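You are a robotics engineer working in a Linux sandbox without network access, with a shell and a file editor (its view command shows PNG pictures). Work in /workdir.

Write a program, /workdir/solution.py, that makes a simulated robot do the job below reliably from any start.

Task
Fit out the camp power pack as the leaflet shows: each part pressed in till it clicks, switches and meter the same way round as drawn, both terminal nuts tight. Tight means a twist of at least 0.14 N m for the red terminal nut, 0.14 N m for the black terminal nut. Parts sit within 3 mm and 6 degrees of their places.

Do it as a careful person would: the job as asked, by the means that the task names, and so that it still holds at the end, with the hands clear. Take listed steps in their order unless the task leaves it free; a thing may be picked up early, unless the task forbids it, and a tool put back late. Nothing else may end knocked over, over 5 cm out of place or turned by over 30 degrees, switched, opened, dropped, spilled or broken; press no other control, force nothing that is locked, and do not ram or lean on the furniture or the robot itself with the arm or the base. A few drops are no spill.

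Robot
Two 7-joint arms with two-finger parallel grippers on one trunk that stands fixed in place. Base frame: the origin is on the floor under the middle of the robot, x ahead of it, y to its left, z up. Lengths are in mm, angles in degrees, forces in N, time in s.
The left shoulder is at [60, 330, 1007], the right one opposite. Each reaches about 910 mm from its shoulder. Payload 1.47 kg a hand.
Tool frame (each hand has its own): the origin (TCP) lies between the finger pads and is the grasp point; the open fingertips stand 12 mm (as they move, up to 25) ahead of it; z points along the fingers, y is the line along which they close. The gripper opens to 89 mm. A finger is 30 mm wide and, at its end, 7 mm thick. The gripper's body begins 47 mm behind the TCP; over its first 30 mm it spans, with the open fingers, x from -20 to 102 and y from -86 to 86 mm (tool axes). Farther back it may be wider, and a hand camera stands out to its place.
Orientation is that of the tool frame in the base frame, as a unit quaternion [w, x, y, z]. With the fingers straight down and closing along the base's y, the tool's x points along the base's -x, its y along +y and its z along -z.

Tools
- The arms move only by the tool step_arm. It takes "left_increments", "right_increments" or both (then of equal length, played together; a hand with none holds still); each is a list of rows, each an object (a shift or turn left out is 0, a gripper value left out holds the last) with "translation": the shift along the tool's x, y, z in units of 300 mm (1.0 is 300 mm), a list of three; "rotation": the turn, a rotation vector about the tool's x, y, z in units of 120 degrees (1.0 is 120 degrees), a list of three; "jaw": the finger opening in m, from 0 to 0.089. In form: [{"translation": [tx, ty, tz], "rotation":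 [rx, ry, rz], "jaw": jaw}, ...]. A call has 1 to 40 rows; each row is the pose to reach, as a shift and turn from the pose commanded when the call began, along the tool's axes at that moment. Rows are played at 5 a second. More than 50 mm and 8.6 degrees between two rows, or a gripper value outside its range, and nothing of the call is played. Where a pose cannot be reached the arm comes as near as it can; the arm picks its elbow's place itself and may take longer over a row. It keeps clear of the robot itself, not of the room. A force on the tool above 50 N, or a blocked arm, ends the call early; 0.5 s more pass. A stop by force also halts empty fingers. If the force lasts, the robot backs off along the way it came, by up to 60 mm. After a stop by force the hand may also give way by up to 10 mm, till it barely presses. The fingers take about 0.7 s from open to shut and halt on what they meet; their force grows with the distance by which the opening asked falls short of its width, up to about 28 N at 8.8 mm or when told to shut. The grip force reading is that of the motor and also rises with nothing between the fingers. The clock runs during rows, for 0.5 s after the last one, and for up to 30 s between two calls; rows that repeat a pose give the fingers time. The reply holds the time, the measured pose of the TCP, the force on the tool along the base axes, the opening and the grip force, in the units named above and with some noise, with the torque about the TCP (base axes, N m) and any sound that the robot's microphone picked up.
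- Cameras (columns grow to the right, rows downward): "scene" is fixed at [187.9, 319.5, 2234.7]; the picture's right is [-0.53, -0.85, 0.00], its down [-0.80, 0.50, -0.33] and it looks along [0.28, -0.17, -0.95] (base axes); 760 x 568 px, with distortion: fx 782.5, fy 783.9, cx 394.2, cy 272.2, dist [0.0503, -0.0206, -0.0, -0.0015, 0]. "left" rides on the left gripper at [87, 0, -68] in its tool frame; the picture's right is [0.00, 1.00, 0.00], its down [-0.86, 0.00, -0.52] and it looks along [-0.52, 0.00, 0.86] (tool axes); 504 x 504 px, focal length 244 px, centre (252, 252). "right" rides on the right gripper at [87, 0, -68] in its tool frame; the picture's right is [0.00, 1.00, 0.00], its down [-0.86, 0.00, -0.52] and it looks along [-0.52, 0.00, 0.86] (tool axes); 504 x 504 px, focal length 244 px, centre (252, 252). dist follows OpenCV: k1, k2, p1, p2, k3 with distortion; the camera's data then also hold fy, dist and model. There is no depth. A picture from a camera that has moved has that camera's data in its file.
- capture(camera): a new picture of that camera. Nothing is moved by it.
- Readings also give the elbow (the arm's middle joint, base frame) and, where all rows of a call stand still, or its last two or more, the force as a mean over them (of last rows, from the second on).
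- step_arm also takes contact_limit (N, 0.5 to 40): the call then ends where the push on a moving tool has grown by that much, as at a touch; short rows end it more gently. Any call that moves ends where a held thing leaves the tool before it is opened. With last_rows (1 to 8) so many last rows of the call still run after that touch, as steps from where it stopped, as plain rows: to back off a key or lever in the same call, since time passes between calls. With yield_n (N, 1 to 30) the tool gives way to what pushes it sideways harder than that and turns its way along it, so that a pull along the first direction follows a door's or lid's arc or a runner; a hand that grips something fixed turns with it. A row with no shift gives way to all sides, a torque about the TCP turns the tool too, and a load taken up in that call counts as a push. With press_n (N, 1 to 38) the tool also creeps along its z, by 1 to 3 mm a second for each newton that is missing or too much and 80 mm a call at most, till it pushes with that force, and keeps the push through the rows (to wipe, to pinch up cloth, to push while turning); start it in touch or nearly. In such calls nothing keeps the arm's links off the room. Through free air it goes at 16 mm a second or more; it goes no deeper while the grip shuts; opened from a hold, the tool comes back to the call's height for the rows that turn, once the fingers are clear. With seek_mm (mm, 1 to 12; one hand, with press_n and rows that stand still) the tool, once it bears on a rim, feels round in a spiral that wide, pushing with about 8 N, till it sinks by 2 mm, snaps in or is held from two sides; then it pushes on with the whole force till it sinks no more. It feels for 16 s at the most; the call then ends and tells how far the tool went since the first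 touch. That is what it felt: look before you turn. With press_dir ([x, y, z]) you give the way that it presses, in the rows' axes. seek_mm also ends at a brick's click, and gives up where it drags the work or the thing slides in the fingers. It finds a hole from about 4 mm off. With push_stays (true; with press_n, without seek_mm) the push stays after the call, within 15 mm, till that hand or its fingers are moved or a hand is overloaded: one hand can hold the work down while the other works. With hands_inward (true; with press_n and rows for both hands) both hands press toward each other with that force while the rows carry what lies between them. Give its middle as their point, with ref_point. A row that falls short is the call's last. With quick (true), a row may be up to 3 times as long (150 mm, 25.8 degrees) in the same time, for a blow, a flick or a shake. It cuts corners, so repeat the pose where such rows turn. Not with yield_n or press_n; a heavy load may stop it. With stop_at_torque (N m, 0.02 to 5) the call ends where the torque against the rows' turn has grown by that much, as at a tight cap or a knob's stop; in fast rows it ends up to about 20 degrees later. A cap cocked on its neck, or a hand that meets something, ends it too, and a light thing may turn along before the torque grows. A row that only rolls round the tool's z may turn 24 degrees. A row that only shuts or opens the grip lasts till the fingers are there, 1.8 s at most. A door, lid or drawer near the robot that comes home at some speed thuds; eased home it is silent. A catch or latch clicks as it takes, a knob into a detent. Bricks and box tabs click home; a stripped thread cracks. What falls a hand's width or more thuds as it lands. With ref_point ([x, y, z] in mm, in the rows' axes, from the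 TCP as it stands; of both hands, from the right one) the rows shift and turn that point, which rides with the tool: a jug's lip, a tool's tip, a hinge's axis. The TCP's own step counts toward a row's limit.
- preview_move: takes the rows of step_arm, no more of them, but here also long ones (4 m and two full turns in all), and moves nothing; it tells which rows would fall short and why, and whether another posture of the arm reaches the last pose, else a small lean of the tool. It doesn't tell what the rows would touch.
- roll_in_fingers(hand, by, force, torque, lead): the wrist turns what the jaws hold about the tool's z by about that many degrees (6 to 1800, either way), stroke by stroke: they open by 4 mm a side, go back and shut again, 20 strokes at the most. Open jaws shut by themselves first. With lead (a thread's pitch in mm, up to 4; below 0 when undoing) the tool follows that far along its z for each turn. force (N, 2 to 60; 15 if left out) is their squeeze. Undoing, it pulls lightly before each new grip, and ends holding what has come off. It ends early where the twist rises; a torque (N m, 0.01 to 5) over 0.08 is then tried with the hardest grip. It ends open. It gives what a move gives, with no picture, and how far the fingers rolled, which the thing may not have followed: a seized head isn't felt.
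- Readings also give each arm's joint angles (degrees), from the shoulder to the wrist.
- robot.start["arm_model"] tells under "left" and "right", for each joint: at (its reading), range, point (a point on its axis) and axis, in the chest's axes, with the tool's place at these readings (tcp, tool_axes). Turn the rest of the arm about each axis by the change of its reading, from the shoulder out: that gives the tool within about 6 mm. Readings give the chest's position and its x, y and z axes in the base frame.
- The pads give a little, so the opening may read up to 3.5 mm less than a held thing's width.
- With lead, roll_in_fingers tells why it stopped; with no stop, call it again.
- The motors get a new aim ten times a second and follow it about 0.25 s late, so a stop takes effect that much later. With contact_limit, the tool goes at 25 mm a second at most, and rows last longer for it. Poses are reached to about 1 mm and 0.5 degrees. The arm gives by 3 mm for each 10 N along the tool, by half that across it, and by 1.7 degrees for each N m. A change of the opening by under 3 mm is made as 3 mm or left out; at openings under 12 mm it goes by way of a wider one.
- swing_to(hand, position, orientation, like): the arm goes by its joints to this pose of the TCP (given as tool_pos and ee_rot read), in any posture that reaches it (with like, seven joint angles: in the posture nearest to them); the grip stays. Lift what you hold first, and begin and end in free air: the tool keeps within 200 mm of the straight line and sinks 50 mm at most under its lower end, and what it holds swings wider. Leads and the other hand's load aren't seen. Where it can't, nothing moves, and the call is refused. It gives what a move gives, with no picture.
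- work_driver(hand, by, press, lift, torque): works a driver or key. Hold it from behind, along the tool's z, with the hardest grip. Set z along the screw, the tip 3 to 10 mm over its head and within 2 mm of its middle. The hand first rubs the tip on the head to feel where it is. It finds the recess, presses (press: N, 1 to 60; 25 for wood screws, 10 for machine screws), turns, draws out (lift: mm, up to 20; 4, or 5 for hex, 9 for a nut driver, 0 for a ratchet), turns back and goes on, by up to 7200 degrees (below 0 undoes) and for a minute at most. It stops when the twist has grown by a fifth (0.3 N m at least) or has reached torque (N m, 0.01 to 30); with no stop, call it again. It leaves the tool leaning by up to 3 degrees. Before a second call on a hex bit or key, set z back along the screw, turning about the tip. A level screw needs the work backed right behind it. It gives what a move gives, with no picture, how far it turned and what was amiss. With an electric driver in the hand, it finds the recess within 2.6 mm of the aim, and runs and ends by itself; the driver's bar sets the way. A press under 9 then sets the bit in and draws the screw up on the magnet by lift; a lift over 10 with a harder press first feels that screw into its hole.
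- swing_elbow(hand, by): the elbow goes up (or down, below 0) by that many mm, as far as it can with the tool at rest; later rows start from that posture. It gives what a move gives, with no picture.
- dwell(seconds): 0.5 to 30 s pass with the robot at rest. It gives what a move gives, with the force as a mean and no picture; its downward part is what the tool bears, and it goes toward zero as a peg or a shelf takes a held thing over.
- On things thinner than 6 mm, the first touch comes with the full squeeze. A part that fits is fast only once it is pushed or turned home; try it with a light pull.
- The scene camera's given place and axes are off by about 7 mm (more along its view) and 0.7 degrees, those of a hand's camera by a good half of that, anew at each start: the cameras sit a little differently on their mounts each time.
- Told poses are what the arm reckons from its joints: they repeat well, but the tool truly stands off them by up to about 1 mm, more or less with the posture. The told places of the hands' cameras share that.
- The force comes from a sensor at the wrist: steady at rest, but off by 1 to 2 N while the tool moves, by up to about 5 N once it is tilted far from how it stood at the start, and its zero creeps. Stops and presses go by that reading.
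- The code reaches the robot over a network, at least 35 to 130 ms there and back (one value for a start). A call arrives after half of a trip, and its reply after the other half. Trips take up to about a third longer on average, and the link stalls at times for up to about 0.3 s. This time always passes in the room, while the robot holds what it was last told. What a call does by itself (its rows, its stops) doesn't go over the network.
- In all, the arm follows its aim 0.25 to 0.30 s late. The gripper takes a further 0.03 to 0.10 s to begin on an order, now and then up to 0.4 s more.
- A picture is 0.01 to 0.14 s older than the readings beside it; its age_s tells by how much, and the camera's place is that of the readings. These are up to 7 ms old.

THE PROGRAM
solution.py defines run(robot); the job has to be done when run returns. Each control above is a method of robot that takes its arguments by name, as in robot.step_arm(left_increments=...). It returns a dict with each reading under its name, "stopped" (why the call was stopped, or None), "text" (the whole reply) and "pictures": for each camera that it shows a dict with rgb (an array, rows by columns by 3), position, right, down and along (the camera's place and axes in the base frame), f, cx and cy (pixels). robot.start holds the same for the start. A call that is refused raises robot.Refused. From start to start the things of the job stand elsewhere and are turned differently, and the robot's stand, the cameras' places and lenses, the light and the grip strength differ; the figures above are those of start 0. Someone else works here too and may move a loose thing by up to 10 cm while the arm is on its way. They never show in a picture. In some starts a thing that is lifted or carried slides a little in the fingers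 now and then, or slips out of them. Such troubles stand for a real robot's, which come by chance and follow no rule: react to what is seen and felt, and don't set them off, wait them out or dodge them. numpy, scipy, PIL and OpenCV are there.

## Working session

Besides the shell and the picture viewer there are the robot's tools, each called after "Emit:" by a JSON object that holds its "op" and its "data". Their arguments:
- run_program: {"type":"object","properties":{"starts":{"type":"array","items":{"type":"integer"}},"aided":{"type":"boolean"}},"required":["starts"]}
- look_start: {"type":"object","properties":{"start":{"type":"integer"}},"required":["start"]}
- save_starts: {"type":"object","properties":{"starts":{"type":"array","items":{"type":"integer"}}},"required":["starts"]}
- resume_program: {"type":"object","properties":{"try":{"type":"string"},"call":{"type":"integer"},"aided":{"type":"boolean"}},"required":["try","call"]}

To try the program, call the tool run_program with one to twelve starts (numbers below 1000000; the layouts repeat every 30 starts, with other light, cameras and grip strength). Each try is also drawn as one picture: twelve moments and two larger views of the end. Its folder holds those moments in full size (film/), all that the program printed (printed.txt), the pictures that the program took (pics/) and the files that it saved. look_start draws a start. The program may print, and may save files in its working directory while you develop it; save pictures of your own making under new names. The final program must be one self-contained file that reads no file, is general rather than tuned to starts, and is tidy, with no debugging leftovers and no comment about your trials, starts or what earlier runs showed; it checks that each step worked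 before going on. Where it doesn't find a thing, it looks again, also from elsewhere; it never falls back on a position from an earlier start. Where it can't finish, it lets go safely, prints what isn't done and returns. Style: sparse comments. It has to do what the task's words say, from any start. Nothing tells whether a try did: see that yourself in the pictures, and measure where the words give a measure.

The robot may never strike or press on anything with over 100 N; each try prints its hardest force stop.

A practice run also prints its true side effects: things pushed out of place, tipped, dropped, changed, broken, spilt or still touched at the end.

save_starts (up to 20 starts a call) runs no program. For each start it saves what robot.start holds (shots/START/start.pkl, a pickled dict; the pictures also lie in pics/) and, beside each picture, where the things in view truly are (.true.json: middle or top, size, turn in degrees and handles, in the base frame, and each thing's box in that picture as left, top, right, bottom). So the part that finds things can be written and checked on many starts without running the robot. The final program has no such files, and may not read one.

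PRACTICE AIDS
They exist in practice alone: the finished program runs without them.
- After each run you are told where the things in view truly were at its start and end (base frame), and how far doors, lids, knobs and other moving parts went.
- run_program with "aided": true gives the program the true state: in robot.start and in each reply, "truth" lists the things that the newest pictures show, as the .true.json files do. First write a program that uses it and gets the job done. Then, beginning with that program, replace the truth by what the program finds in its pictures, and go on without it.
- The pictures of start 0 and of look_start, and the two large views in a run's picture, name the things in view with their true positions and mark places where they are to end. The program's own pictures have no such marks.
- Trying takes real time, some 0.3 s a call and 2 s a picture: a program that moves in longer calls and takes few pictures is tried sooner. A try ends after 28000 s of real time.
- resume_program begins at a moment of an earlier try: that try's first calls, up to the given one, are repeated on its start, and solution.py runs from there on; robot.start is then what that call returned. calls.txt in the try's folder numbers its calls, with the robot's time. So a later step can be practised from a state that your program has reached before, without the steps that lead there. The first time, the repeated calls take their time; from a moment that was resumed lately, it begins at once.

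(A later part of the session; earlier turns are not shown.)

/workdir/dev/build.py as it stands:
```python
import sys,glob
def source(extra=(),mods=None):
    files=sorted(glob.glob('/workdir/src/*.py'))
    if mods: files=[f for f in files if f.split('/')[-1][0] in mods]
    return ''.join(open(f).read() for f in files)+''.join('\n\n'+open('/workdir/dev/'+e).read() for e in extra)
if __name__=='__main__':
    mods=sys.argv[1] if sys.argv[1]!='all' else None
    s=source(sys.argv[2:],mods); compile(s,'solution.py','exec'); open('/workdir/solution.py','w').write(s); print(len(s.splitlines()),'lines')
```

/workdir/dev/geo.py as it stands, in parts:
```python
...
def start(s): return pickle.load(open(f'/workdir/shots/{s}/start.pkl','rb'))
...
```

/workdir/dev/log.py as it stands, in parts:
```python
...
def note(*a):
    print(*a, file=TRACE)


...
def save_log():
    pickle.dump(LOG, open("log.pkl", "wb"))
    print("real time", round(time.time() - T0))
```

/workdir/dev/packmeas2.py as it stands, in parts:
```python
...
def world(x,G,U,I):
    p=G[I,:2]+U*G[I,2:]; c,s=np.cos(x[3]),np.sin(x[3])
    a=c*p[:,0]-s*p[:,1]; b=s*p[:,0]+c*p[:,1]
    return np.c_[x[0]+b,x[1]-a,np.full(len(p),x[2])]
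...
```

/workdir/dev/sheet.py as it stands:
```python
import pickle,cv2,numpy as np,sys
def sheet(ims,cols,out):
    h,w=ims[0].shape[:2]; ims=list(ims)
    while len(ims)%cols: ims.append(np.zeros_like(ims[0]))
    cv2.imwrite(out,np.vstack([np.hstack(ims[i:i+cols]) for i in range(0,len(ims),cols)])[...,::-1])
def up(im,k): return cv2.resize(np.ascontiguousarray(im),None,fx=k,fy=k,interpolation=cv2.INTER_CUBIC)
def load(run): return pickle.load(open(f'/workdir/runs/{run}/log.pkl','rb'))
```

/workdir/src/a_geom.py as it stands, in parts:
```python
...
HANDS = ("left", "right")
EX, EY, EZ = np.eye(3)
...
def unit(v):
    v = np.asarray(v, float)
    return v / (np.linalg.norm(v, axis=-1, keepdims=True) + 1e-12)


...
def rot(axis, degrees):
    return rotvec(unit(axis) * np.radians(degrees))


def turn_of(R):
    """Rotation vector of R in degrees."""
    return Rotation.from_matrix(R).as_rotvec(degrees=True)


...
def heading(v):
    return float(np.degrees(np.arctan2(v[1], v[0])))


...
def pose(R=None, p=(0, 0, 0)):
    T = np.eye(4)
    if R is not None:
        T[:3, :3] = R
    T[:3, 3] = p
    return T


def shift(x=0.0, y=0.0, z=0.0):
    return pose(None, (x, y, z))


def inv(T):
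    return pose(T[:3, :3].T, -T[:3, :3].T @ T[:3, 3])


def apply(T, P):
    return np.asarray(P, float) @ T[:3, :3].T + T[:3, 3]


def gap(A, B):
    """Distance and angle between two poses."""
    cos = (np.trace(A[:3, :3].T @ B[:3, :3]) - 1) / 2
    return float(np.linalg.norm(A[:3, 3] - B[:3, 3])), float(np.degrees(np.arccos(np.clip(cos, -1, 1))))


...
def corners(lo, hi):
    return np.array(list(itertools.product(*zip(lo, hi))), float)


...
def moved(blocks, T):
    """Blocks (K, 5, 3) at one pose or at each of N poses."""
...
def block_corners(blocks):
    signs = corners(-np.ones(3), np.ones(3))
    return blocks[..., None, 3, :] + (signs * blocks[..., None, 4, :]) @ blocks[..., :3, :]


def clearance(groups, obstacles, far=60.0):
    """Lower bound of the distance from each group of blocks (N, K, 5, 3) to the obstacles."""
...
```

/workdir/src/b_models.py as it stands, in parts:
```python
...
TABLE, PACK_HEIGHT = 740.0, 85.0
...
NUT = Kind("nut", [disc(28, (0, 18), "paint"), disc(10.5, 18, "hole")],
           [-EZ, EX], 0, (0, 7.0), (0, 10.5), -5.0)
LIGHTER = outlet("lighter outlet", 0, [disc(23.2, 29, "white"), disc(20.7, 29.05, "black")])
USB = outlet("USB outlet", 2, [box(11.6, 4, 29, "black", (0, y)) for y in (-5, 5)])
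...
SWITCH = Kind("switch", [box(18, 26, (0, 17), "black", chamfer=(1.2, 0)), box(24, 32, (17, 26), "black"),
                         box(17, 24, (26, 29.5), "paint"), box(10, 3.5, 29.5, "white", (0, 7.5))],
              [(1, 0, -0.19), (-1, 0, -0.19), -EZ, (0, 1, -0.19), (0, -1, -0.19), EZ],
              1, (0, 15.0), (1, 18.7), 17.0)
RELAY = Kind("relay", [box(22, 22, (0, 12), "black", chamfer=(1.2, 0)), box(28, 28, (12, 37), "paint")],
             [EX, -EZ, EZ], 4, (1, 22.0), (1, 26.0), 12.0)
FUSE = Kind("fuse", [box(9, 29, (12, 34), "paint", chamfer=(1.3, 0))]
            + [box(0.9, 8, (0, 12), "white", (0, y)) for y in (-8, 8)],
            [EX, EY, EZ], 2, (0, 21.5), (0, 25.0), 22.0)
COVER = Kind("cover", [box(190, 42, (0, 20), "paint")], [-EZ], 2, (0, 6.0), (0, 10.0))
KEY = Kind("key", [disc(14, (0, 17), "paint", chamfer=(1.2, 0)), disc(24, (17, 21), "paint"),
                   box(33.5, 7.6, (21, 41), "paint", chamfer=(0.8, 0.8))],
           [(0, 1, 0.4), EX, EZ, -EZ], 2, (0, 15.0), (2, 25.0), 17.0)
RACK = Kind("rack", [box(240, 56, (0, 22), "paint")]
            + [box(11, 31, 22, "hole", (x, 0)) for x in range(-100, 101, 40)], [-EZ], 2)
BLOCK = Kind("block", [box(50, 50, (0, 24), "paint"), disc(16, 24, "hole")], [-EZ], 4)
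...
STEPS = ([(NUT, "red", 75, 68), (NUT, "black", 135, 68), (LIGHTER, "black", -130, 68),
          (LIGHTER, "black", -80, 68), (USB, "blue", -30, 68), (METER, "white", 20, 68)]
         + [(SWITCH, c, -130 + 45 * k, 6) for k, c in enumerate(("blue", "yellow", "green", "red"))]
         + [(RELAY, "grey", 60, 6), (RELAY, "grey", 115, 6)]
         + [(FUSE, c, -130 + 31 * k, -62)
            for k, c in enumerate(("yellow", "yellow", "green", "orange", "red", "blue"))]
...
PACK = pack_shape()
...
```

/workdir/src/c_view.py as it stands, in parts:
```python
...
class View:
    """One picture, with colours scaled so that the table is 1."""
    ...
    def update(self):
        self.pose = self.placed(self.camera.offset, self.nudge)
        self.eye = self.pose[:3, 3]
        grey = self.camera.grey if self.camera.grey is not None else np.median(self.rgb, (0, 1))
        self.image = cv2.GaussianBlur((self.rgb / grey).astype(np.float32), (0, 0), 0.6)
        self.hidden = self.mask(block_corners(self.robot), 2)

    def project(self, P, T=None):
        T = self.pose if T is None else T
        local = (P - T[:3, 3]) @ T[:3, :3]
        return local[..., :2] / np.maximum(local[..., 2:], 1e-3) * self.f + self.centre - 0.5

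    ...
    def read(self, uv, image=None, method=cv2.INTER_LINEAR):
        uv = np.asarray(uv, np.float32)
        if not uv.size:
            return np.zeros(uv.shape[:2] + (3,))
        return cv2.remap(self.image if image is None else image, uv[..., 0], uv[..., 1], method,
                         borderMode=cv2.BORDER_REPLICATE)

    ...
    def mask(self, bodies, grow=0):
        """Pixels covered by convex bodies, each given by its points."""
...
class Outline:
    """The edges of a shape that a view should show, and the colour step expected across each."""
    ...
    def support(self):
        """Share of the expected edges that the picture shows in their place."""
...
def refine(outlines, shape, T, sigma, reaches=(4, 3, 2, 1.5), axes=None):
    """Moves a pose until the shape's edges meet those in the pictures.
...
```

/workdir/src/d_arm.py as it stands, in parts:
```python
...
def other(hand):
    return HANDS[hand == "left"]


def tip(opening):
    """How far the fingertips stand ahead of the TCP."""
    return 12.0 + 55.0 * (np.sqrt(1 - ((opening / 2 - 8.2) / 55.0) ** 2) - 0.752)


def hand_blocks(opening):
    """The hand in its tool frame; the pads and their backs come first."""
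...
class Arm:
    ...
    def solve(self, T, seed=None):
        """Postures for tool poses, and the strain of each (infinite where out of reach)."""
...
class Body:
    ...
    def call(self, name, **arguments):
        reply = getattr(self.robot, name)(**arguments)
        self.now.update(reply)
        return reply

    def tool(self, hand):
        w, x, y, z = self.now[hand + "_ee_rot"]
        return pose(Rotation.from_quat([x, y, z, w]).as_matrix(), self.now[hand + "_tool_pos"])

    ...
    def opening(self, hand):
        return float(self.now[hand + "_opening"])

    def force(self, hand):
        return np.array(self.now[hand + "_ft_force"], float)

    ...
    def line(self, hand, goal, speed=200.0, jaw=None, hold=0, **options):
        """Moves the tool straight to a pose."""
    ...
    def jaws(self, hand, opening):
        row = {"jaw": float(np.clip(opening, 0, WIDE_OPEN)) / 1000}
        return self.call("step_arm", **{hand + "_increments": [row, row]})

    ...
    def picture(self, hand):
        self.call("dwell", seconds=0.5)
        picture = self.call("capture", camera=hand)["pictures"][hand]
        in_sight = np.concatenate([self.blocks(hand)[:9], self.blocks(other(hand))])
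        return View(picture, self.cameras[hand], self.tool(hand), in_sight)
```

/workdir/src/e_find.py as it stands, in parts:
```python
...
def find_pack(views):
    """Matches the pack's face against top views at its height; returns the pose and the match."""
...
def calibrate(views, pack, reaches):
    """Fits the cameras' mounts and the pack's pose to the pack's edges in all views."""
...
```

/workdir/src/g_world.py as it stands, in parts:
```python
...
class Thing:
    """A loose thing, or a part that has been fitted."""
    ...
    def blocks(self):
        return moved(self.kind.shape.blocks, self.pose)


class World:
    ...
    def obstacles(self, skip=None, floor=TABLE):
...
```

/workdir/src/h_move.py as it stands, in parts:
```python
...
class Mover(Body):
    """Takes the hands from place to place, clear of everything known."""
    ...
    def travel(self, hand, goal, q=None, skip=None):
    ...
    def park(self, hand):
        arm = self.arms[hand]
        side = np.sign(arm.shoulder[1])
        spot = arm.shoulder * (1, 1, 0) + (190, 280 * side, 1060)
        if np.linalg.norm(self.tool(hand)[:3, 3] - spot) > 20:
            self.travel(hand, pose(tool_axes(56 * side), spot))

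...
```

```bash
cd /workdir; cat runs/008_start13/trace.txt | cut -c1-200
```

```text
   1 [6|9] swing l  p=[250.2, 610.4, 1059.7] f=[0.1, -0.3, -0.2] o=88.7/0.1 q=[-56, -27, 0, 128, 0, 80, 0]   
   2 [9|12] swing r  p=[674.8, -5.2, 1121.4] f=[-0.4, -0.1, -0.5] o=88.7/0.0 q=[27, 21, 0, 76, 2, 52, -4]   
   4 picture #0 right
   5 [12|15] swing r  p=[695.5, -22.4, 950.8] f=[-0.1, -0.4, 0.0] o=88.7/0.0 q=[13, 34, 9, 81, 25, 48, -65]   
   7 picture #1 right
   8 [17|20] swing r  p=[654.0, 14.1, 891.1] f=[-0.2, 0.1, -0.3] o=88.7/0.1 q=[45, 39, -10, 82, -29, 51, 84]   
   10 picture #2 right
   11 [24|26] swing r  p=[671.6, 14.0, 961.5] f=[0.3, 0.1, 0.2] o=88.7/0.1 q=[30, 43, 1, 59, -6, 70, -148]   
   13 picture #3 right
   14 [30|32] swing r  p=[499.2, -4.9, 936.3] f=[0.0, 0.0, -0.3] o=88.7/0.1 q=[46, 4, -5, 126, -39, 32, 72]   
   16 picture #4 right
   17 [33|35] swing r  p=[538.0, -244.6, 936.7] f=[0.0, 0.0, -0.2] o=88.7/0.0 q=[7, -10, 3, 145, -19, 14, 27]   
   19 picture #5 right
   20 [36|38] swing r  p=[537.1, -485.4, 936.6] f=[0.0, -0.4, -0.2] o=88.7/0.1 q=[-12, -6, -6, 140, 29, 18, -44]   
   22 picture #6 right
   23 [40|42] swing r  p=[757.2, -465.2, 936.8] f=[0.1, 0.2, -0.1] o=88.7/0.1 q=[-15, 30, 4, 93, 10, 27, -20]   
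   25 picture #7 right
   26 [43|45] swing r  p=[747.3, -235.3, 936.5] f=[0.3, -0.4, 0.2] o=88.7/0.0 q=[11, 27, -3, 99, -8, 24, 15]   
   28 picture #8 right
   29 [46|48] swing r  p=[249.4, -610.5, 1059.8] f=[-0.1, -0.3, 0.0] o=88.7/0.1 q=[-55, -28, -1, 128, 0, 80, 0]   
   30 [49|51] swing l  p=[669.1, 94.1, 1121.0] f=[0.2, -0.3, 0.1] o=88.7/0.0 q=[26, 13, -1, 86, -16, 53, 31]   
   32 picture #9 left
   33 [52|54] swing l  p=[677.0, 71.0, 951.7] f=[0.3, -0.2, 0.2] o=88.7/0.1 q=[38, 32, -10, 83, -29, 56, 81]   
   35 picture #10 left
   36 [57|59] swing l  p=[684.3, 154.2, 892.1] f=[0.1, 0.1, -0.2] o=88.7/0.1 q=[-1, 34, 10, 89, 30, 54, -93]   
   38 picture #11 left
   39 [60|62] swing l  p=[672.8, 86.6, 961.3] f=[0.6, -0.2, -0.3] o=88.7/0.1 q=[22, 32, 2, 77, -6, 63, -147]   
   41 picture #12 left
   42 [66|68] swing l  p=[498.8, 115.6, 936.3] f=[0.2, -0.4, -0.1] o=88.7/0.0 q=[26, -8, 2, 141, -37, 23, 59]   
   44 picture #13 left
   45 [69|71] swing l  p=[540.1, 355.5, 937.0] f=[0.4, 0.2, 0.0] o=88.7/0.0 q=[0, -11, -2, 147, 6, 12, -9]   
   47 picture #14 left
   48 [73|75] swing l  p=[541.3, 594.9, 936.1] f=[0.5, -0.2, 0.2] o=88.7/0.2 q=[-24, 4, -8, 128, 38, 27, -63]   
   50 picture #15 left
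   51 [77|79] swing l  p=[760.2, 574.5, 935.5] f=[0.2, 0.0, 0.1] o=88.7/0.1 q=[-26, 37, 6, 81, 14, 33, -32]   
   53 picture #16 left
   54 [80|82] swing l  p=[749.9, 344.4, 936.8] f=[0.2, 0.3, -0.3] o=88.7/0.0 q=[0, 26, -1, 100, 3, 23, -4]   
   56 picture #17 left
```

```bash
cd /workdir; cat > src/f_grasp.py <<'E'


# ---------------------------------------------------------------- grasps

class Grasp:
    """A tool pose in a part's frame, with the width and the area that the pads hold."""

    def __init__(self, T, width, area, lean):
        self.pose, self.width, self.area, self.lean = T, width, area, lean
        self.cost = 40.0 / area + (lean / 22.0) ** 2


def bite(solid, closing, approach, walls, lean):
    """Places the pads over as much of a solid as the walls (normal, least height) allow."""
    R = np.column_stack([np.cross(closing, approach), closing, approach])
    centre, half = (solid.lo + solid.hi) / 2, (solid.hi - solid.lo) / 2
    width = 2 * half[0] if solid.round and abs(closing[2]) < 0.5 else 2 * float(np.abs(closing) @ half)
    up = EZ if abs(closing[2]) < 0.5 else EX
    across = np.cross(up, closing)
    spans = [half @ up, 4.0 if solid.round else float(np.abs(across) @ half)]
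    a, b = np.meshgrid(*[(np.arange(12) - 5.5) / 6 * s for s in spans])
    face = (np.outer(a, up) + np.outer(b, across)) @ R
    dx, dz = np.arange(-27, 27.1, 0.5), np.arange(-14, 27, 0.5)
    in_x = np.clip(15.5 - np.abs(face[:, 0] - dx[:, None]), 0, 1)
    in_z = np.clip(19.0 - np.abs(face[:, 2] - dz[:, None] + 18.5), 0, 1)
    area = in_x @ in_z.T / len(face) * 4 * spans[0] * min(spans[1], 15) * (2.5 if solid.round else 1)
    pads = corners((-15, -width / 2 - 12, -37), (15, width / 2 + 12, 0)) @ R.T + centre
    for normal, least in walls:
        along = normal @ R
        area = area * ((pads @ normal).min() + along[0] * dx[:, None] + along[2] * dz >= least)
    i, j = np.unravel_index(np.argmax(area * (1 - 0.002 * np.abs(dx)[:, None] - 0.001 * np.abs(dz))), area.shape)
    if area[i, j] < 36:
        return None
    return Grasp(pose(R, centre + R @ (dx[i], 0, dz[j] - tip(width))), width, area[i, j], lean)


def symmetries(kind):
    count = kind.turns or 24
    return np.array([pose(rot(EZ, 360 * k / count)) for k in range(count)])


def head_grasps(kind):
    """Grasps from above with which a part can be pressed in; one of each symmetric set."""
    solid = kind.shape.solids[kind.head[0]]
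    out = []
    for turn in np.arange(0, 360 / (kind.turns or 24), 15 if solid.round else 90):
        closing = rot(EZ, turn) @ EY
        for lean in (0, 6, -6, 12, -12, 18, -18, 24, -24):
            out.append(bite(solid, closing, rot(closing, lean) @ -EZ, [(EZ, kind.head[1])], lean))
    return [g for g in out if g is not None and g.width < 60]


def table_grasps(thing, by_foot):
    """Grasps of a resting part: by its foot, leaving the head free, or anywhere firm."""
    kind, up = thing.kind, thing.pose[2, :3]
    solid = kind.shape.solids[(kind.foot if by_foot else kind.head)[0]]
    walls = [(up, (kind.shape.points @ up).min() + 1.7)] + [(-EZ, -kind.foot[1])] * by_foot
    if not solid.round:
        closings = [EX, EY]
    elif abs(up[2]) > 0.9:
        closings = [rot(EZ, turn) @ EX for turn in range(0, 180, 15)]
    else:
        closings = [unit(np.cross(up, EZ))]
    out = []
    for closing, sign in itertools.product(closings, (1, -1)):
        if abs(closing @ up) < 0.3:
            down = unit(closing * (closing @ up) - up)
            for lean in (0, 10, -10, 20, -20, 30, -30, 38, -38, 46, -46):
                out.append(bite(solid, sign * closing, rot(closing, lean) @ down, walls, lean))
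    return [g for g in out if g is not None and g.width < 60]
E
cat > dev/t_grasp.py <<'E'
from build import *; import time
exec(source())
np.set_printoptions(suppress=True,precision=1,linewidth=160)
def show(g): return f"lean {g.lean} y{g.pose[:3,1]} z{g.pose[:3,2]} tip{apply(g.pose,[0,0,tip(g.width)])} w{g.width:.0f} a{g.area:.0f}"
for k in (NUT,LIGHTER,SWITCH,RELAY,FUSE,KEY,COVER):
    t=time.time(); gs=head_grasps(k); print(k.name,len(gs),round(time.time()-t,3),[(g.lean,round(g.area)) for g in gs if g.lean>=0][:10]); print('  ',show(gs[0]))
for k in (SWITCH,RELAY,FUSE,KEY):
    th=Thing(k,'red',k.rests[0]); gs=table_grasps(th,True); print(k.name)
    for g in gs[:len(gs)//2]: print('  ',show(g))
    print([(g.lean,round(g.area)) for g in table_grasps(th,False)][:11])
E
cd dev; python t_grasp.py
```

```text
nut 9 0.003 [(0, 150), (6, 142), (12, 129), (18, 125), (24, 116)]
   lean 0 y[0. 1. 0.] z[ 0.  0. -1.] tip[ 0.   0.  10.5] w28 a150
lighter outlet 9 0.002 [(0, 200), (6, 190), (12, 181), (18, 172), (24, 168)]
   lean 0 y[0. 1. 0.] z[ 0.  0. -1.] tip[ 0.  0. 19.] w36 a200
switch 36 0.009 [(0, 169), (6, 144), (12, 117), (18, 90), (24, 72), (0, 205), (6, 160), (12, 117), (18, 85), (24, 68)]
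   lean 0 y[0. 1. 0.] z[ 0.  0. -1.] tip[ 0.  0. 19.] w32 a169
relay 9 0.002 [(0, 294), (6, 265), (12, 228), (18, 193), (24, 162)]
   lean 0 y[0. 1. 0.] z[ 0.  0. -1.] tip[ 0.  0. 26.] w28 a294
fuse 18 0.005 [(0, 83), (6, 78), (12, 72), (18, 69), (24, 64), (0, 266), (6, 218), (12, 173), (18, 135), (24, 109)]
   lean 0 y[0. 1. 0.] z[ 0.  0. -1.] tip[ 0.  0. 25.] w29 a83
key 18 0.005 [(0, 443), (6, 394), (12, 351), (18, 319), (24, 289), (0, 122), (6, 117), (12, 115), (18, 112), (24, 110)]
   lean 0 y[0. 1. 0.] z[ 0.  0. -1.] tip[ 1.  0. 25.] w8 a443
cover 7 0.005 [(0, 50), (6, 46), (12, 41), (18, 37)]
   lean 0 y[0. 1. 0.] z[ 0.  0. -1.] tip[ 0.  0. 10.] w42 a50
switch
   lean 0 y[0. 1. 0.] z[ 1.   0.  -0.2] tip[ 5.7  0.  -6.8] w26 a162
   lean 10 y[0. 1. 0.] z[ 0.9  0.  -0.4] tip[  1.7   0.  -12.5] w26 a73
   lean -10 y[0. 1. 0.] z[ 1.  0. -0.] tip[ 3.9  0.  -0.6] w26 a188
   lean -20 y[0. 1. 0.] z[1.  0.  0.2] tip[1.4 0.  0.1] w26 a132
   lean -30 y[0. 1. 0.] z[0.9 0.  0.3] tip[-1.   0.   0.7] w26 a82
   lean -38 y[0. 1. 0.] z[0.9 0.  0.5] tip[-2.6  0.   1.5] w26 a49
[(0, 204), (10, 200), (-10, 198), (20, 195), (-20, 195), (30, 189), (-30, 188), (38, 186), (-38, 186), (46, 184), (-46, 186)]
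relay
   lean 0 y[0. 1. 0.] z[ 1.  0. -0.] tip[11.   0.   6.5] w28 a247
   lean 10 y[0. 1. 0.] z[ 1.   0.  -0.2] tip[9.  0.  0.6] w28 a144
   lean -10 y[0. 1. 0.] z[1.  0.  0.2] tip[8.1 0.  7.1] w28 a170
   lean 20 y[0. 1. 0.] z[ 0.9  0.  -0.3] tip[ 5.8  0.  -4.8] w28 a56
   lean -20 y[0. 1. 0.] z[0.9 0.  0.3] tip[6.6 0.  7.8] w28 a127
   lean -30 y[0. 1. 0.] z[0.9 0.  0.5] tip[3.9 0.  8.8] w28 a99
   lean -38 y[0. 1. 0.] z[0.8 0.  0.6] tip[ 1.8  0.  10. ] w28 a87
   lean -46 y[0. 1. 0.] z[0.7 0.  0.7] tip[ 1.3  0.  11.4] w28 a83
[(0, 642), (10, 604), (-10, 604), (20, 557), (-20, 557), (30, 521), (-30, 521), (38, 505), (-38, 505), (46, 495), (-46, 495)]
fuse
   lean 0 y[0. 1. 0.] z[ 1.  0. -0.] tip[2.5 0.  6. ] w29 a64
[(0, 155), (10, 117), (-10, 117), (20, 82), (-20, 82), (30, 61), (-30, 61), (38, 55), (-38, 55), (46, 53), (-46, 53)]
key
   lean 0 y[-1.  0.  0.] z[0.  0.9 0.4] tip[0.  8.1 1.1] w14 a267
   lean 10 y[-1.  0.  0.] z[0.  1.  0.2] tip[0.  7.  0.4] w14 a282
   lean -10 y[-1.  0.  0.] z[0.  0.8 0.5] tip[0.  8.8 2.3] w14 a258
   lean 20 y[-1.  0.  0.] z[0.  1.  0.1] tip[ 0.   5.  -0.2] w14 a287
   lean -20 y[-1.  0.  0.] z[0.  0.7 0.7] tip[ 0.  10.5  3.9] w14 a257
   lean 30 y[-1.  0.  0.] z[ 0.   1.  -0.1] tip[ 0.  10.1 -4.3] w14 a240
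   lean -30 y[-1.  0.  0.] z[0.  0.6 0.8] tip[0.  7.5 6. ] w14 a232
   lean 38 y[-1.  0.  0.] z[ 0.   1.  -0.3] tip[ 0.  11.4 -9. ] w14 a190
   lean -38 y[-1.  0.  0.] z[0.  0.5 0.9] tip[0.  5.8 7.6] w14 a216
   lean 46 y[-1.  0.  0.] z[ 0.   0.9 -0.4] tip[  0.   13.1 -13.3] w14 a170
   lean -46 y[-1.  0.  0.] z[0.  0.4 0.9] tip[0.  2.6 9.7] w14 a213
[(0, 144), (10, 124), (-10, 138), (20, 104), (-20, 120), (30, 93), (-30, 102), (38, 90), (-38, 94), (46, 90), (-46, 89)]<string>:514: RuntimeWarning: invalid value encountered in sqrt
```

```bash
cd /workdir; python - <<'E'
s=open('src/f_grasp.py').read()
old=s[s.index("    up = EZ if abs(closing[2]) < 0.5 else EX"):s.index("    pads = corners(")]
new='''    if width > 60:
        return None
    across = np.cross(EZ, closing)
    spans = [half[2], 0.0 if solid.round else min(float(np.abs(across) @ half), 16)]
    a, b = np.meshgrid(*[(np.arange(12) - 5.5) / 6 * s for s in spans])
    face = (np.outer(a, EZ) + np.outer(b, across)) @ R
    inset = 3.0 * solid.round * np.abs(across @ R)
    dx, dz = np.arange(-27, 27.1, 0.5), np.arange(-14, 27, 0.5)
    in_x = np.clip(15.5 - inset[0] - np.abs(face[:, 0] - dx[:, None]), 0, 1)
    in_z = np.clip(19.0 - inset[2] - np.abs(face[:, 2] - dz[:, None] + 18.5), 0, 1)
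    area = in_x @ in_z.T / len(face) * 4 * spans[0] * (spans[1] or 8)
'''
s=s.replace(old,new).replace("2 * half[0] if solid.round and abs(closing[2]) < 0.5 else","2 * half[0] if solid.round else").replace(" and g.width < 60]","]")
open('src/f_grasp.py','w').write(s)
E
cat > dev/off.py <<'E'
from build import *; from geo import start, truth; import time, pickle, sys, glob
from sheet import sheet, up
exec(source())
np.set_printoptions(suppress=True,precision=2,linewidth=170)
def load_views(run,body=None):
    n=int(run.split('start')[1]); s=start(n%30)
    class R: start=s
    b=body or Mover(R); vs=[]
    for hand,pic,now in pickle.load(open(f'/workdir/runs/{run}/log.pkl','rb')):
        pic=dict(pic); pic['rgb']=cv2.imdecode(np.frombuffer(pic['rgb'],np.uint8),1); b.now.update(now)
        v=View(pic,b.cameras[hand],b.tool(hand),np.concatenate([b.blocks(hand)[:9],b.blocks(other(hand))])); v.hand=hand; v.now=now; vs.append(v)
    return b,vs
def overlay(v,items,k=2,crop=None):
    im=up(v.rgb,k).copy()
    for shape,T,paint in items:
        for p in Outline(v,shape,T,paint).uv: cv2.circle(im,tuple(np.round(((p+.5)*k-.5)*16).astype(int)),10,(0,255,255),-1,cv2.LINE_AA,4)
    if crop is not None:
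        c=np.clip(v.project(crop[0]).round().astype(int),crop[1],504-crop[1]); h=crop[1]
        im=im[(c[1]-h)*k:(c[1]+h)*k,(c[0]-h)*k:(c[0]+h)*k]
    return im
E
cat > dev/t_cal.py <<'E'
from off import *
for run in sys.argv[1:]:
    b,vs=load_views(run); t=time.time()
    pack,sc=find_pack([vs[0],vs[9]]); cal=vs[0:4]+vs[9:13]
    pack=calibrate([vs[0],vs[9]],pack,(6,4,3)); pack=calibrate(cal,pack,(10,7,5,3,2,1.5))
    for v in vs: v.update()
    print(run,round(sc,2),pack[:3,3],round(heading(pack[:3,0]),2),[round(Outline(v,PACK,pack).support(),2) for v in cal],round(time.time()-t,1))
    for h in HANDS: print(h,np.round(b.cameras[h].offset,4).tolist())
    print(np.abs([v.nudge for v in cal]).max(0))
sheet([overlay(v,[(PACK,pack,None)],1)[::-1,::-1] for v in vs],6,'/tmp/a.png')
E
cd dev; python t_cal.py 008_start0 008_start13 008_start21 008_start1; python -c "
import pickle;print(pickle.load(open('cal2.pkl','rb'))[0].round(4))"
```

```text
008_start0 0.83 [654.49  -0.2  824.29] -89.68 [0.81, 0.78, 0.77, 0.75, 0.84, 0.84, 0.87, 0.86] 4.0
left [3.0264, -0.0795, 9.9546, -0.0, 0.0045, -0.0051]
right [-0.5919, 1.0929, 3.4344, -0.0049, 0.0023, -0.0126]
[0.65 1.23 0.28]
008_start13 0.85 [705.31  50.36 825.04] -90.21 [0.79, 0.77, 0.76, 0.76, 0.86, 0.84, 0.85, 0.84] 4.0
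left [-3.3042, -1.7817, 0.1953, 0.0013, 0.0015, 0.0031]
right [-6.0089, 4.4764, -7.102, 0.0038, -0.0013, 0.0027]
[0.32 0.49 0.33]
008_start21 0.85 [455.12 199.62 825.51] -89.67 [0.84, 0.83, 0.83, 0.79, 0.84, 0.84, 0.83, 0.82] 4.0
left [0.5268, -0.4779, -1.4151, 0.0034, 0.0056, -0.0018]
right [-1.3287, -1.3125, -12.62, -0.0042, 0.0004, -0.0128]
[0.42 0.55 0.21]
008_start1 0.86 [404.69 -49.9  824.8 ] -89.73 [0.84, 0.84, 0.81, 0.84, 0.84, 0.82, 0.83, 0.82] 3.8
left [-3.1557, -0.0232, 6.5393, 0.0048, 0.0018, -0.0101]
right [-0.631, -4.1801, 5.2278, -0.0032, -0.0032, -0.0046]
[0.49 0.4  0.22]
[ 4.045998e+02 -4.997910e+01  8.251613e+02  1.100000e-03 -3.313800e+00
 -5.100000e-02  6.402900e+00  5.200000e-03  2.700000e-03 -6.600000e-03
 -8.258000e-01 -3.715900e+00  4.764500e+00 -2.100000e-03 -3.200000e-03
 -9.000000e-04]
```

View /tmp/a.png

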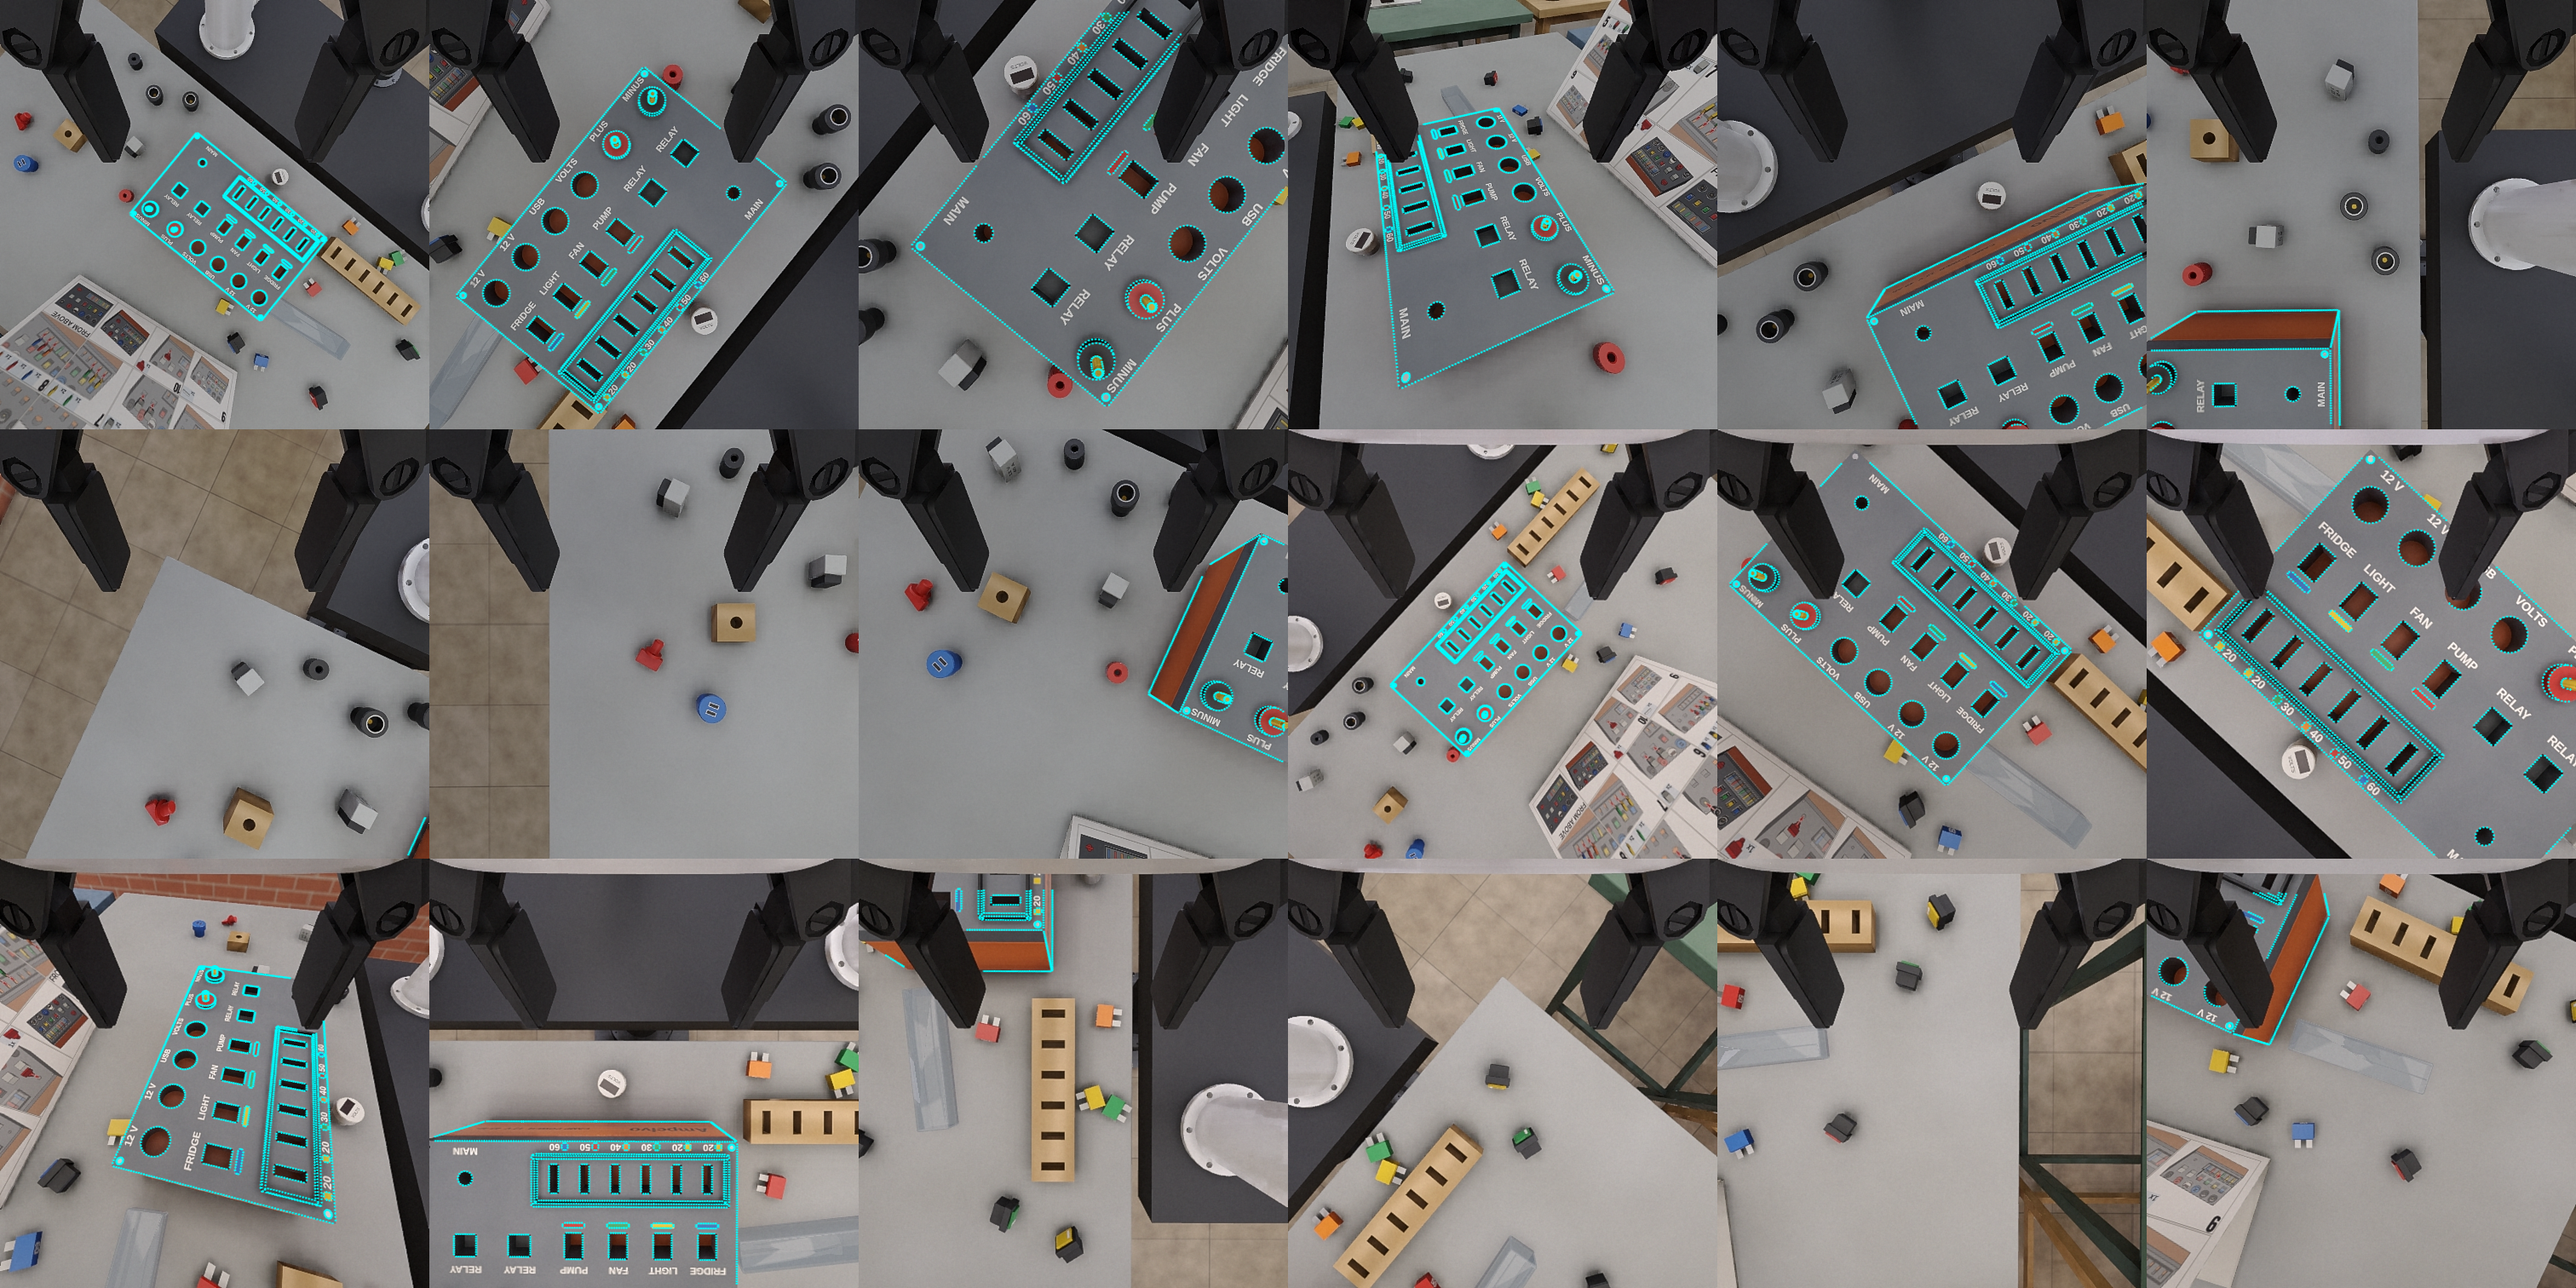

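```bash
cd /workdir; cat > dev/x_phys.py <<'E'
def lying(kind, xy, yaw, rest=0):
    T = kind.rests[rest]
    h = heading(T[:3, 2]) if abs(T[2, 2]) < 0.9 else 0
    return pose(rot(EZ, yaw - h), (*xy, TABLE)) @ T


def setup(robot):
    m = Mover(robot)
    m.cameras["left"].offset = np.array([-3.3138, -.051, 6.4029, .0052, .0027, -.0066])
    m.cameras["right"].offset = np.array([-.8258, -3.7159, 4.7645, -.0021, -.0032, -.0009])
    for c in m.cameras.values():
        c.grey = np.array([144, 143, 142.])
    w = m.world
    w.pack = pose(rot(EZ, -89.94), (404.6, -50, 825))
    P = dict(nut=Thing(NUT, "black", lying(NUT, (240, -443), 0)), lighter=Thing(LIGHTER, "black", lying(LIGHTER, (283, -355), 0)),
             usb=Thing(USB, "blue", lying(USB, (582, -478), 68)),
             fuse=Thing(FUSE, "red", lying(FUSE, (391, 191), 78)), switch=Thing(SWITCH, "green", lying(SWITCH, (366, 443), 163)),
             relay=Thing(RELAY, "grey", lying(RELAY, (401, -317), 176)), key=Thing(KEY, "red", lying(KEY, (511, -553.6), -29.3)),
             cover=Thing(COVER, "clear", lying(COVER, (463.6, 235.1), -83.8)), rack=Thing(RACK, "wood", lying(RACK, (299, 275), 90)),
             block=Thing(BLOCK, "wood", lying(BLOCK, (470, -445), 0)))
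    w.things = list(P.values())
    w.leaflet = pose(rot(EZ, -90) @ rot(EX, 52), (680, -50, 740))
    return m, P


def score(m, hand, poses, opening, skip, load=None):
    q, strain = m.arms[hand].solve(poses)
    room = m.room(hand, poses, q, opening, m.world.obstacles(skip), load)
    return q, np.where(room > 0.5, strain, np.inf)


def pick(m, hand, thing, grasps, syms):
    m.park(other(hand))
    opts = [(g, s) for g in grasps for s in syms]
    poses = np.array([thing.pose @ s @ g.pose for g, s in opts])
    q, cost = score(m, hand, poses, grasps[0].width + 14, thing)
    k = np.argmin(cost + [g.cost for g, s in opts])
    g, s = opts[k]
    thing.pose = thing.pose @ s
    note("PICK", thing, g.lean, g.area, cost[k], q[k])
    m.jaws(hand, 88)
    m.travel(hand, poses[k] @ shift(0, 0, -70))
    v = m.picture(hand)
    T = refine(lambda T: [Outline(v, thing.kind.shape, T, thing.colour)], thing.kind.shape, thing.pose, (3, 3, .1, .1, .1, 4), (10, 7, 4, 3, 2, 1.5))
    note("refined", gap(T, thing.pose), Outline(v, thing.kind.shape, T, thing.colour).support())
    thing.pose = T
    goal = T @ g.pose
    m.line(hand, goal @ shift(0, 0, -25), jaw=g.width + 14, hold=2)
    m.line(hand, goal @ shift(0, 0, -5), speed=100)
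    m.line(hand, goal, contact_limit=6)
    m.jaws(hand, g.width - 12)
    held = inv(m.tool(hand)) @ thing.pose
    m.line(hand, m.tool(hand) @ shift(0, 0, -60), speed=120)
    m.load[hand] = moved(thing.kind.shape.blocks, held)
    return g, inhand(m, hand, thing, held)


def inhand(m, hand, thing, held, v=None):
    v = v or m.picture(hand)
    T0 = v.tool @ held
    T = refine(lambda T: [Outline(v, thing.kind.shape, T, thing.colour)], thing.kind.shape, T0, (1.5, .15, 1.5, .3, 3, .3), (5, 4, 3, 2, 1.5), v.tool[:3, :3])
    d = inv(v.tool) @ T
    note("in hand", apply(d, thing.kind.shape.middle) - apply(held, thing.kind.shape.middle), turn_of(d[:3, :3] @ held[:3, :3].T), Outline(v, thing.kind.shape, T, thing.colour).support())
    return d


def place_of(m, kind, colour):
    x, y = [s[2:] for s in STEPS if s[0] is kind and s[1] == colour][-1]
    return m.world.pack @ shift(x, y, 0)


def insert(m, hand, thing, held, press=35):
    kind = thing.kind
    m.park(other(hand))
    place = place_of(m, kind, thing.colour)
    top = 17 if kind is NUT else 5 if kind is COVER else 0
    poses = np.array([place @ shift(z=top + 10) @ s @ inv(held) for s in symmetries(kind)])
    q, cost = m.arms[hand].solve(poses)
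    k = np.argmin(cost)
    note("INSERT", thing, cost[k], q[k])
    m.travel(hand, poses[k], skip=thing)
    v = m.picture(hand)
    hid = v.hidden | v.mask([apply(v.tool @ held, s.points) for s in kind.shape.solids], 3)
    pack = refine(lambda T: [Outline(v, PACK, T, hidden=hid)], PACK, m.world.pack, (2, 2, .5, .05, .05, .3), (4, 3, 2, 1.5))
    note("pack", pack[:3, 3] - m.world.pack[:3, 3], heading(pack[:3, 0]))
    held = inhand(m, hand, thing, held, v)
    place = pack @ inv(m.world.pack) @ place @ symmetries(kind)[k]
    depth = lambda: round(float(apply(inv(place) @ m.tool(hand) @ held, (0, 0, 0))[2]), 2)
    m.line(hand, place @ shift(z=top + 3) @ inv(held), speed=50)
    note("off", (inv(place) @ m.tool(hand) @ held)[:3, 3])
    m.line(hand, place @ shift(z=-30) @ inv(held), speed=12, contact_limit=5)
    note("depth", depth())
    if kind is NUT:
        for i in range(3):
            r = m.call("roll_in_fingers", hand=hand, by=1800, force=20, torque=0.22, lead=1.25)
            note("depth", depth(), m.now[hand + "_wrist_torque"])
            if r["stopped"]:
                break
    else:
        for n in (10, 15, 20, 25, 30, 36):
            down = (m.tool(hand)[:3, :3].T @ -EZ).tolist()
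            r = m.call("step_arm", **{hand + "_increments": [{}] * 6}, press_n=n, press_dir=down)
            note("depth", n, depth())
        m.picture(hand)
        m.jaws(hand, m.opening(hand) + 12)
    m.load[hand] = None
    m.line(hand, shift(z=50) @ m.tool(hand))
    m.picture(hand)
    thing.pose = place @ shift(z=-kind.sink)


def hand_over(m, giver, thing, held):
    taker = other(giver)
    kind = thing.kind
    G1 = inv(held)
    w1 = m.opening(giver)
    best = None
    for g in head_grasps(kind):
        if g.lean:
            continue
        for s in symmetries(kind):
            G2 = s @ g.pose
            apart = clearance(moved(hand_blocks(g.width + 14), np.array([G2, G2 @ shift(0, 0, -40)])), moved(hand_blocks(w1 + 4), G1)).min()
            note("apart", g.width, G2[:3, 0], apart)
            if apart < 1.5:
                continue
            G = {giver: G1, taker: G2}
            a, b = G["left"][:3, 2], G["right"][:3, 2]
            local = np.column_stack([unit(b - a), unit(-a - b), np.cross(unit(b - a), unit(-a - b))])
            X = np.array([pose(rot(EZ, yaw) @ rot(EY, roll) @ np.column_stack([EY, EZ, EX]) @ local.T, (400, -50, 960))
                          for yaw in (0, 20, -20) for roll in (0, -20, 20)])
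            res = {h: m.arms[h].solve(X @ G[h]) for h in HANDS}
            cost = res["left"][1] + res["right"][1] + g.cost
            k = np.argmin(cost)
            if best is None or cost[k] < best[0]:
                best = (cost[k], X[k], g, G2, {h: res[h][0][k] for h in HANDS})
    note("HANDOVER", best and (best[0], best[2].width, best[4]))
    _, X, g, G2, q = best
    m.travel(giver, X @ G1, q[giver], skip=thing)
    m.jaws(taker, 88)
    m.travel(taker, X @ G2 @ shift(0, 0, -75), skip=thing)
    held = inhand(m, giver, thing, held)
    v = m.picture(taker)
    X = m.tool(giver) @ held
    hid = v.mask(block_corners(v.robot[:9]), 2) | v.mask(block_corners(v.robot[9:13]), 1)
    T = refine(lambda T: [Outline(v, kind.shape, T, thing.colour, hidden=hid)], kind.shape, X, (1.5, 1.5, 1.5, 1, 1, 1), (4, 3, 2, 1.5))
    note("seen by the taker", T[:3, 3] - X[:3, 3], gap(T, X))
    goal = X @ G2
    m.line(taker, goal @ shift(0, 0, -25), jaw=g.width + 14, hold=2)
    m.line(taker, goal, contact_limit=5)
    note("short by", (inv(goal) @ m.tool(taker))[:3, 3], gap(goal, m.tool(taker)), "giver", (m.tool(giver) @ held)[:3, 3] - X[:3, 3])
    m.picture(taker)
    m.jaws(taker, max(0, g.width - 12))
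    note("forces", m.force("left"), m.force("right"))
    new = inv(m.tool(taker)) @ m.tool(giver) @ held
    m.jaws(giver, w1 + 16)
    m.load[giver] = None
    m.load[taker] = moved(kind.shape.blocks, new)
    m.line(giver, m.tool(giver) @ shift(0, 0, -70))
    return inhand(m, taker, thing, new)


def run(robot):
    m, P = setup(robot)
    try:
        for name, hand in PLAN:
            t = P[name]
            if t.pose[2, 2] > 0.9:
                g, held = pick(m, hand, t, [g for g in head_grasps(t.kind) if abs(g.lean) < 20] if name != "nut" else table_grasps(t, False), symmetries(t.kind) if name != "nut" else [np.eye(4)])
                insert(m, hand, t, held)
            else:
                g, held = pick(m, hand, t, table_grasps(t, True), [np.eye(4)])
                held = hand_over(m, hand, t, held)
                insert(m, other(hand), t, held)
    finally:
        save_log()


PLAN = [("usb", "right"), ("fuse", "left"), ("switch", "left"), ("relay", "right"), ("key", "right"), ("cover", "left"), ("nut", "right")]
E
python dev/build.py all log.py x_phys.py
```

```text
1172 lines
```

Emit:
{"op": "run_program", "data": {"starts": [1]}}

```text
start 1: the program ran to its end; ended at 358 s after 278 calls; force stops 1, the hardest at 50 N; side effects: none; picture: runs/009_start1/film.png
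truly, at the start (base frame, mm): yellow blade fuse middle [552.0, 67.0, 744.0], turned 102.0 degrees; yellow blade fuse middle [250.0, 288.0, 744.0], turned 18.0 degrees; green blade fuse middle [212.0, 303.0, 744.0], turned 151.0 degrees; orange blade fuse middle [224.0, 174.0, 744.0], turned 174.0 degrees; red blade fuse middle [391.0, 191.0, 744.0], turned -102.0 degrees; blue blade fuse middle [599.0, 209.0, 744.0], turned 25.0 degrees; blue switch module middle [595.0, 132.0, 751.0], turned 161.0 degrees; yellow switch module middle [278.0, 487.0, 751.0], turned 122.0 degrees; green switch module middle [366.0, 443.0, 751.0], turned -17.0 degrees; red switch module middle [573.0, 352.0, 751.0], turned 146.0 degrees; lighter outlet middle [283.0, -355.0, 754.0], turned 106.0 degrees; lighter outlet middle [243.0, -285.0, 754.0], turned -127.0 degrees; usb outlet middle [582.0, -478.0, 754.0], turned 68.0 degrees; volt meter middle [250.0, -26.0, 754.0], turned -122.0 degrees; grey relay middle [401.0, -317.0, 754.0], turned -4.0 degrees; grey relay middle [299.0, -527.0, 754.0], turned -116.0 degrees
truly, at the end (base frame, mm): yellow blade fuse middle [552.0, 67.0, 744.0], turned 102.0 degrees; yellow blade fuse middle [250.0, 288.0, 744.0], turned 18.0 degrees; green blade fuse middle [212.0, 303.0, 744.0], turned 151.0 degrees; orange blade fuse middle [224.0, 174.0, 744.0], turned 174.0 degrees; red blade fuse middle [343.0, -44.0, 829.0], turned 90.0 degrees; blue blade fuse middle [599.0, 209.0, 744.0], turned 25.0 degrees; blue switch module middle [595.0, 132.0, 751.0], turned 161.0 degrees; yellow switch module middle [278.0, 487.0, 751.0], turned 122.0 degrees; green switch module middle [408.0, -10.0, 832.0], turned 90.0 degrees; red switch module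 middle [573.0, 352.0, 751.0], turned 146.0 degrees; lighter outlet middle [283.0, -355.0, 754.0], turned 106.0 degrees; lighter outlet middle [243.0, -285.0, 754.0], turned -127.0 degrees; usb outlet middle [473.0, -20.0, 824.0], turned 91.0 degrees; volt meter middle [250.0, -26.0, 754.0], turned -122.0 degrees; grey relay middle [411.0, -164.0, 839.0], turned -180.0 degrees; grey relay middle [299.0, -527.0, 754.0], turned -116.0 degrees
real time 504
```

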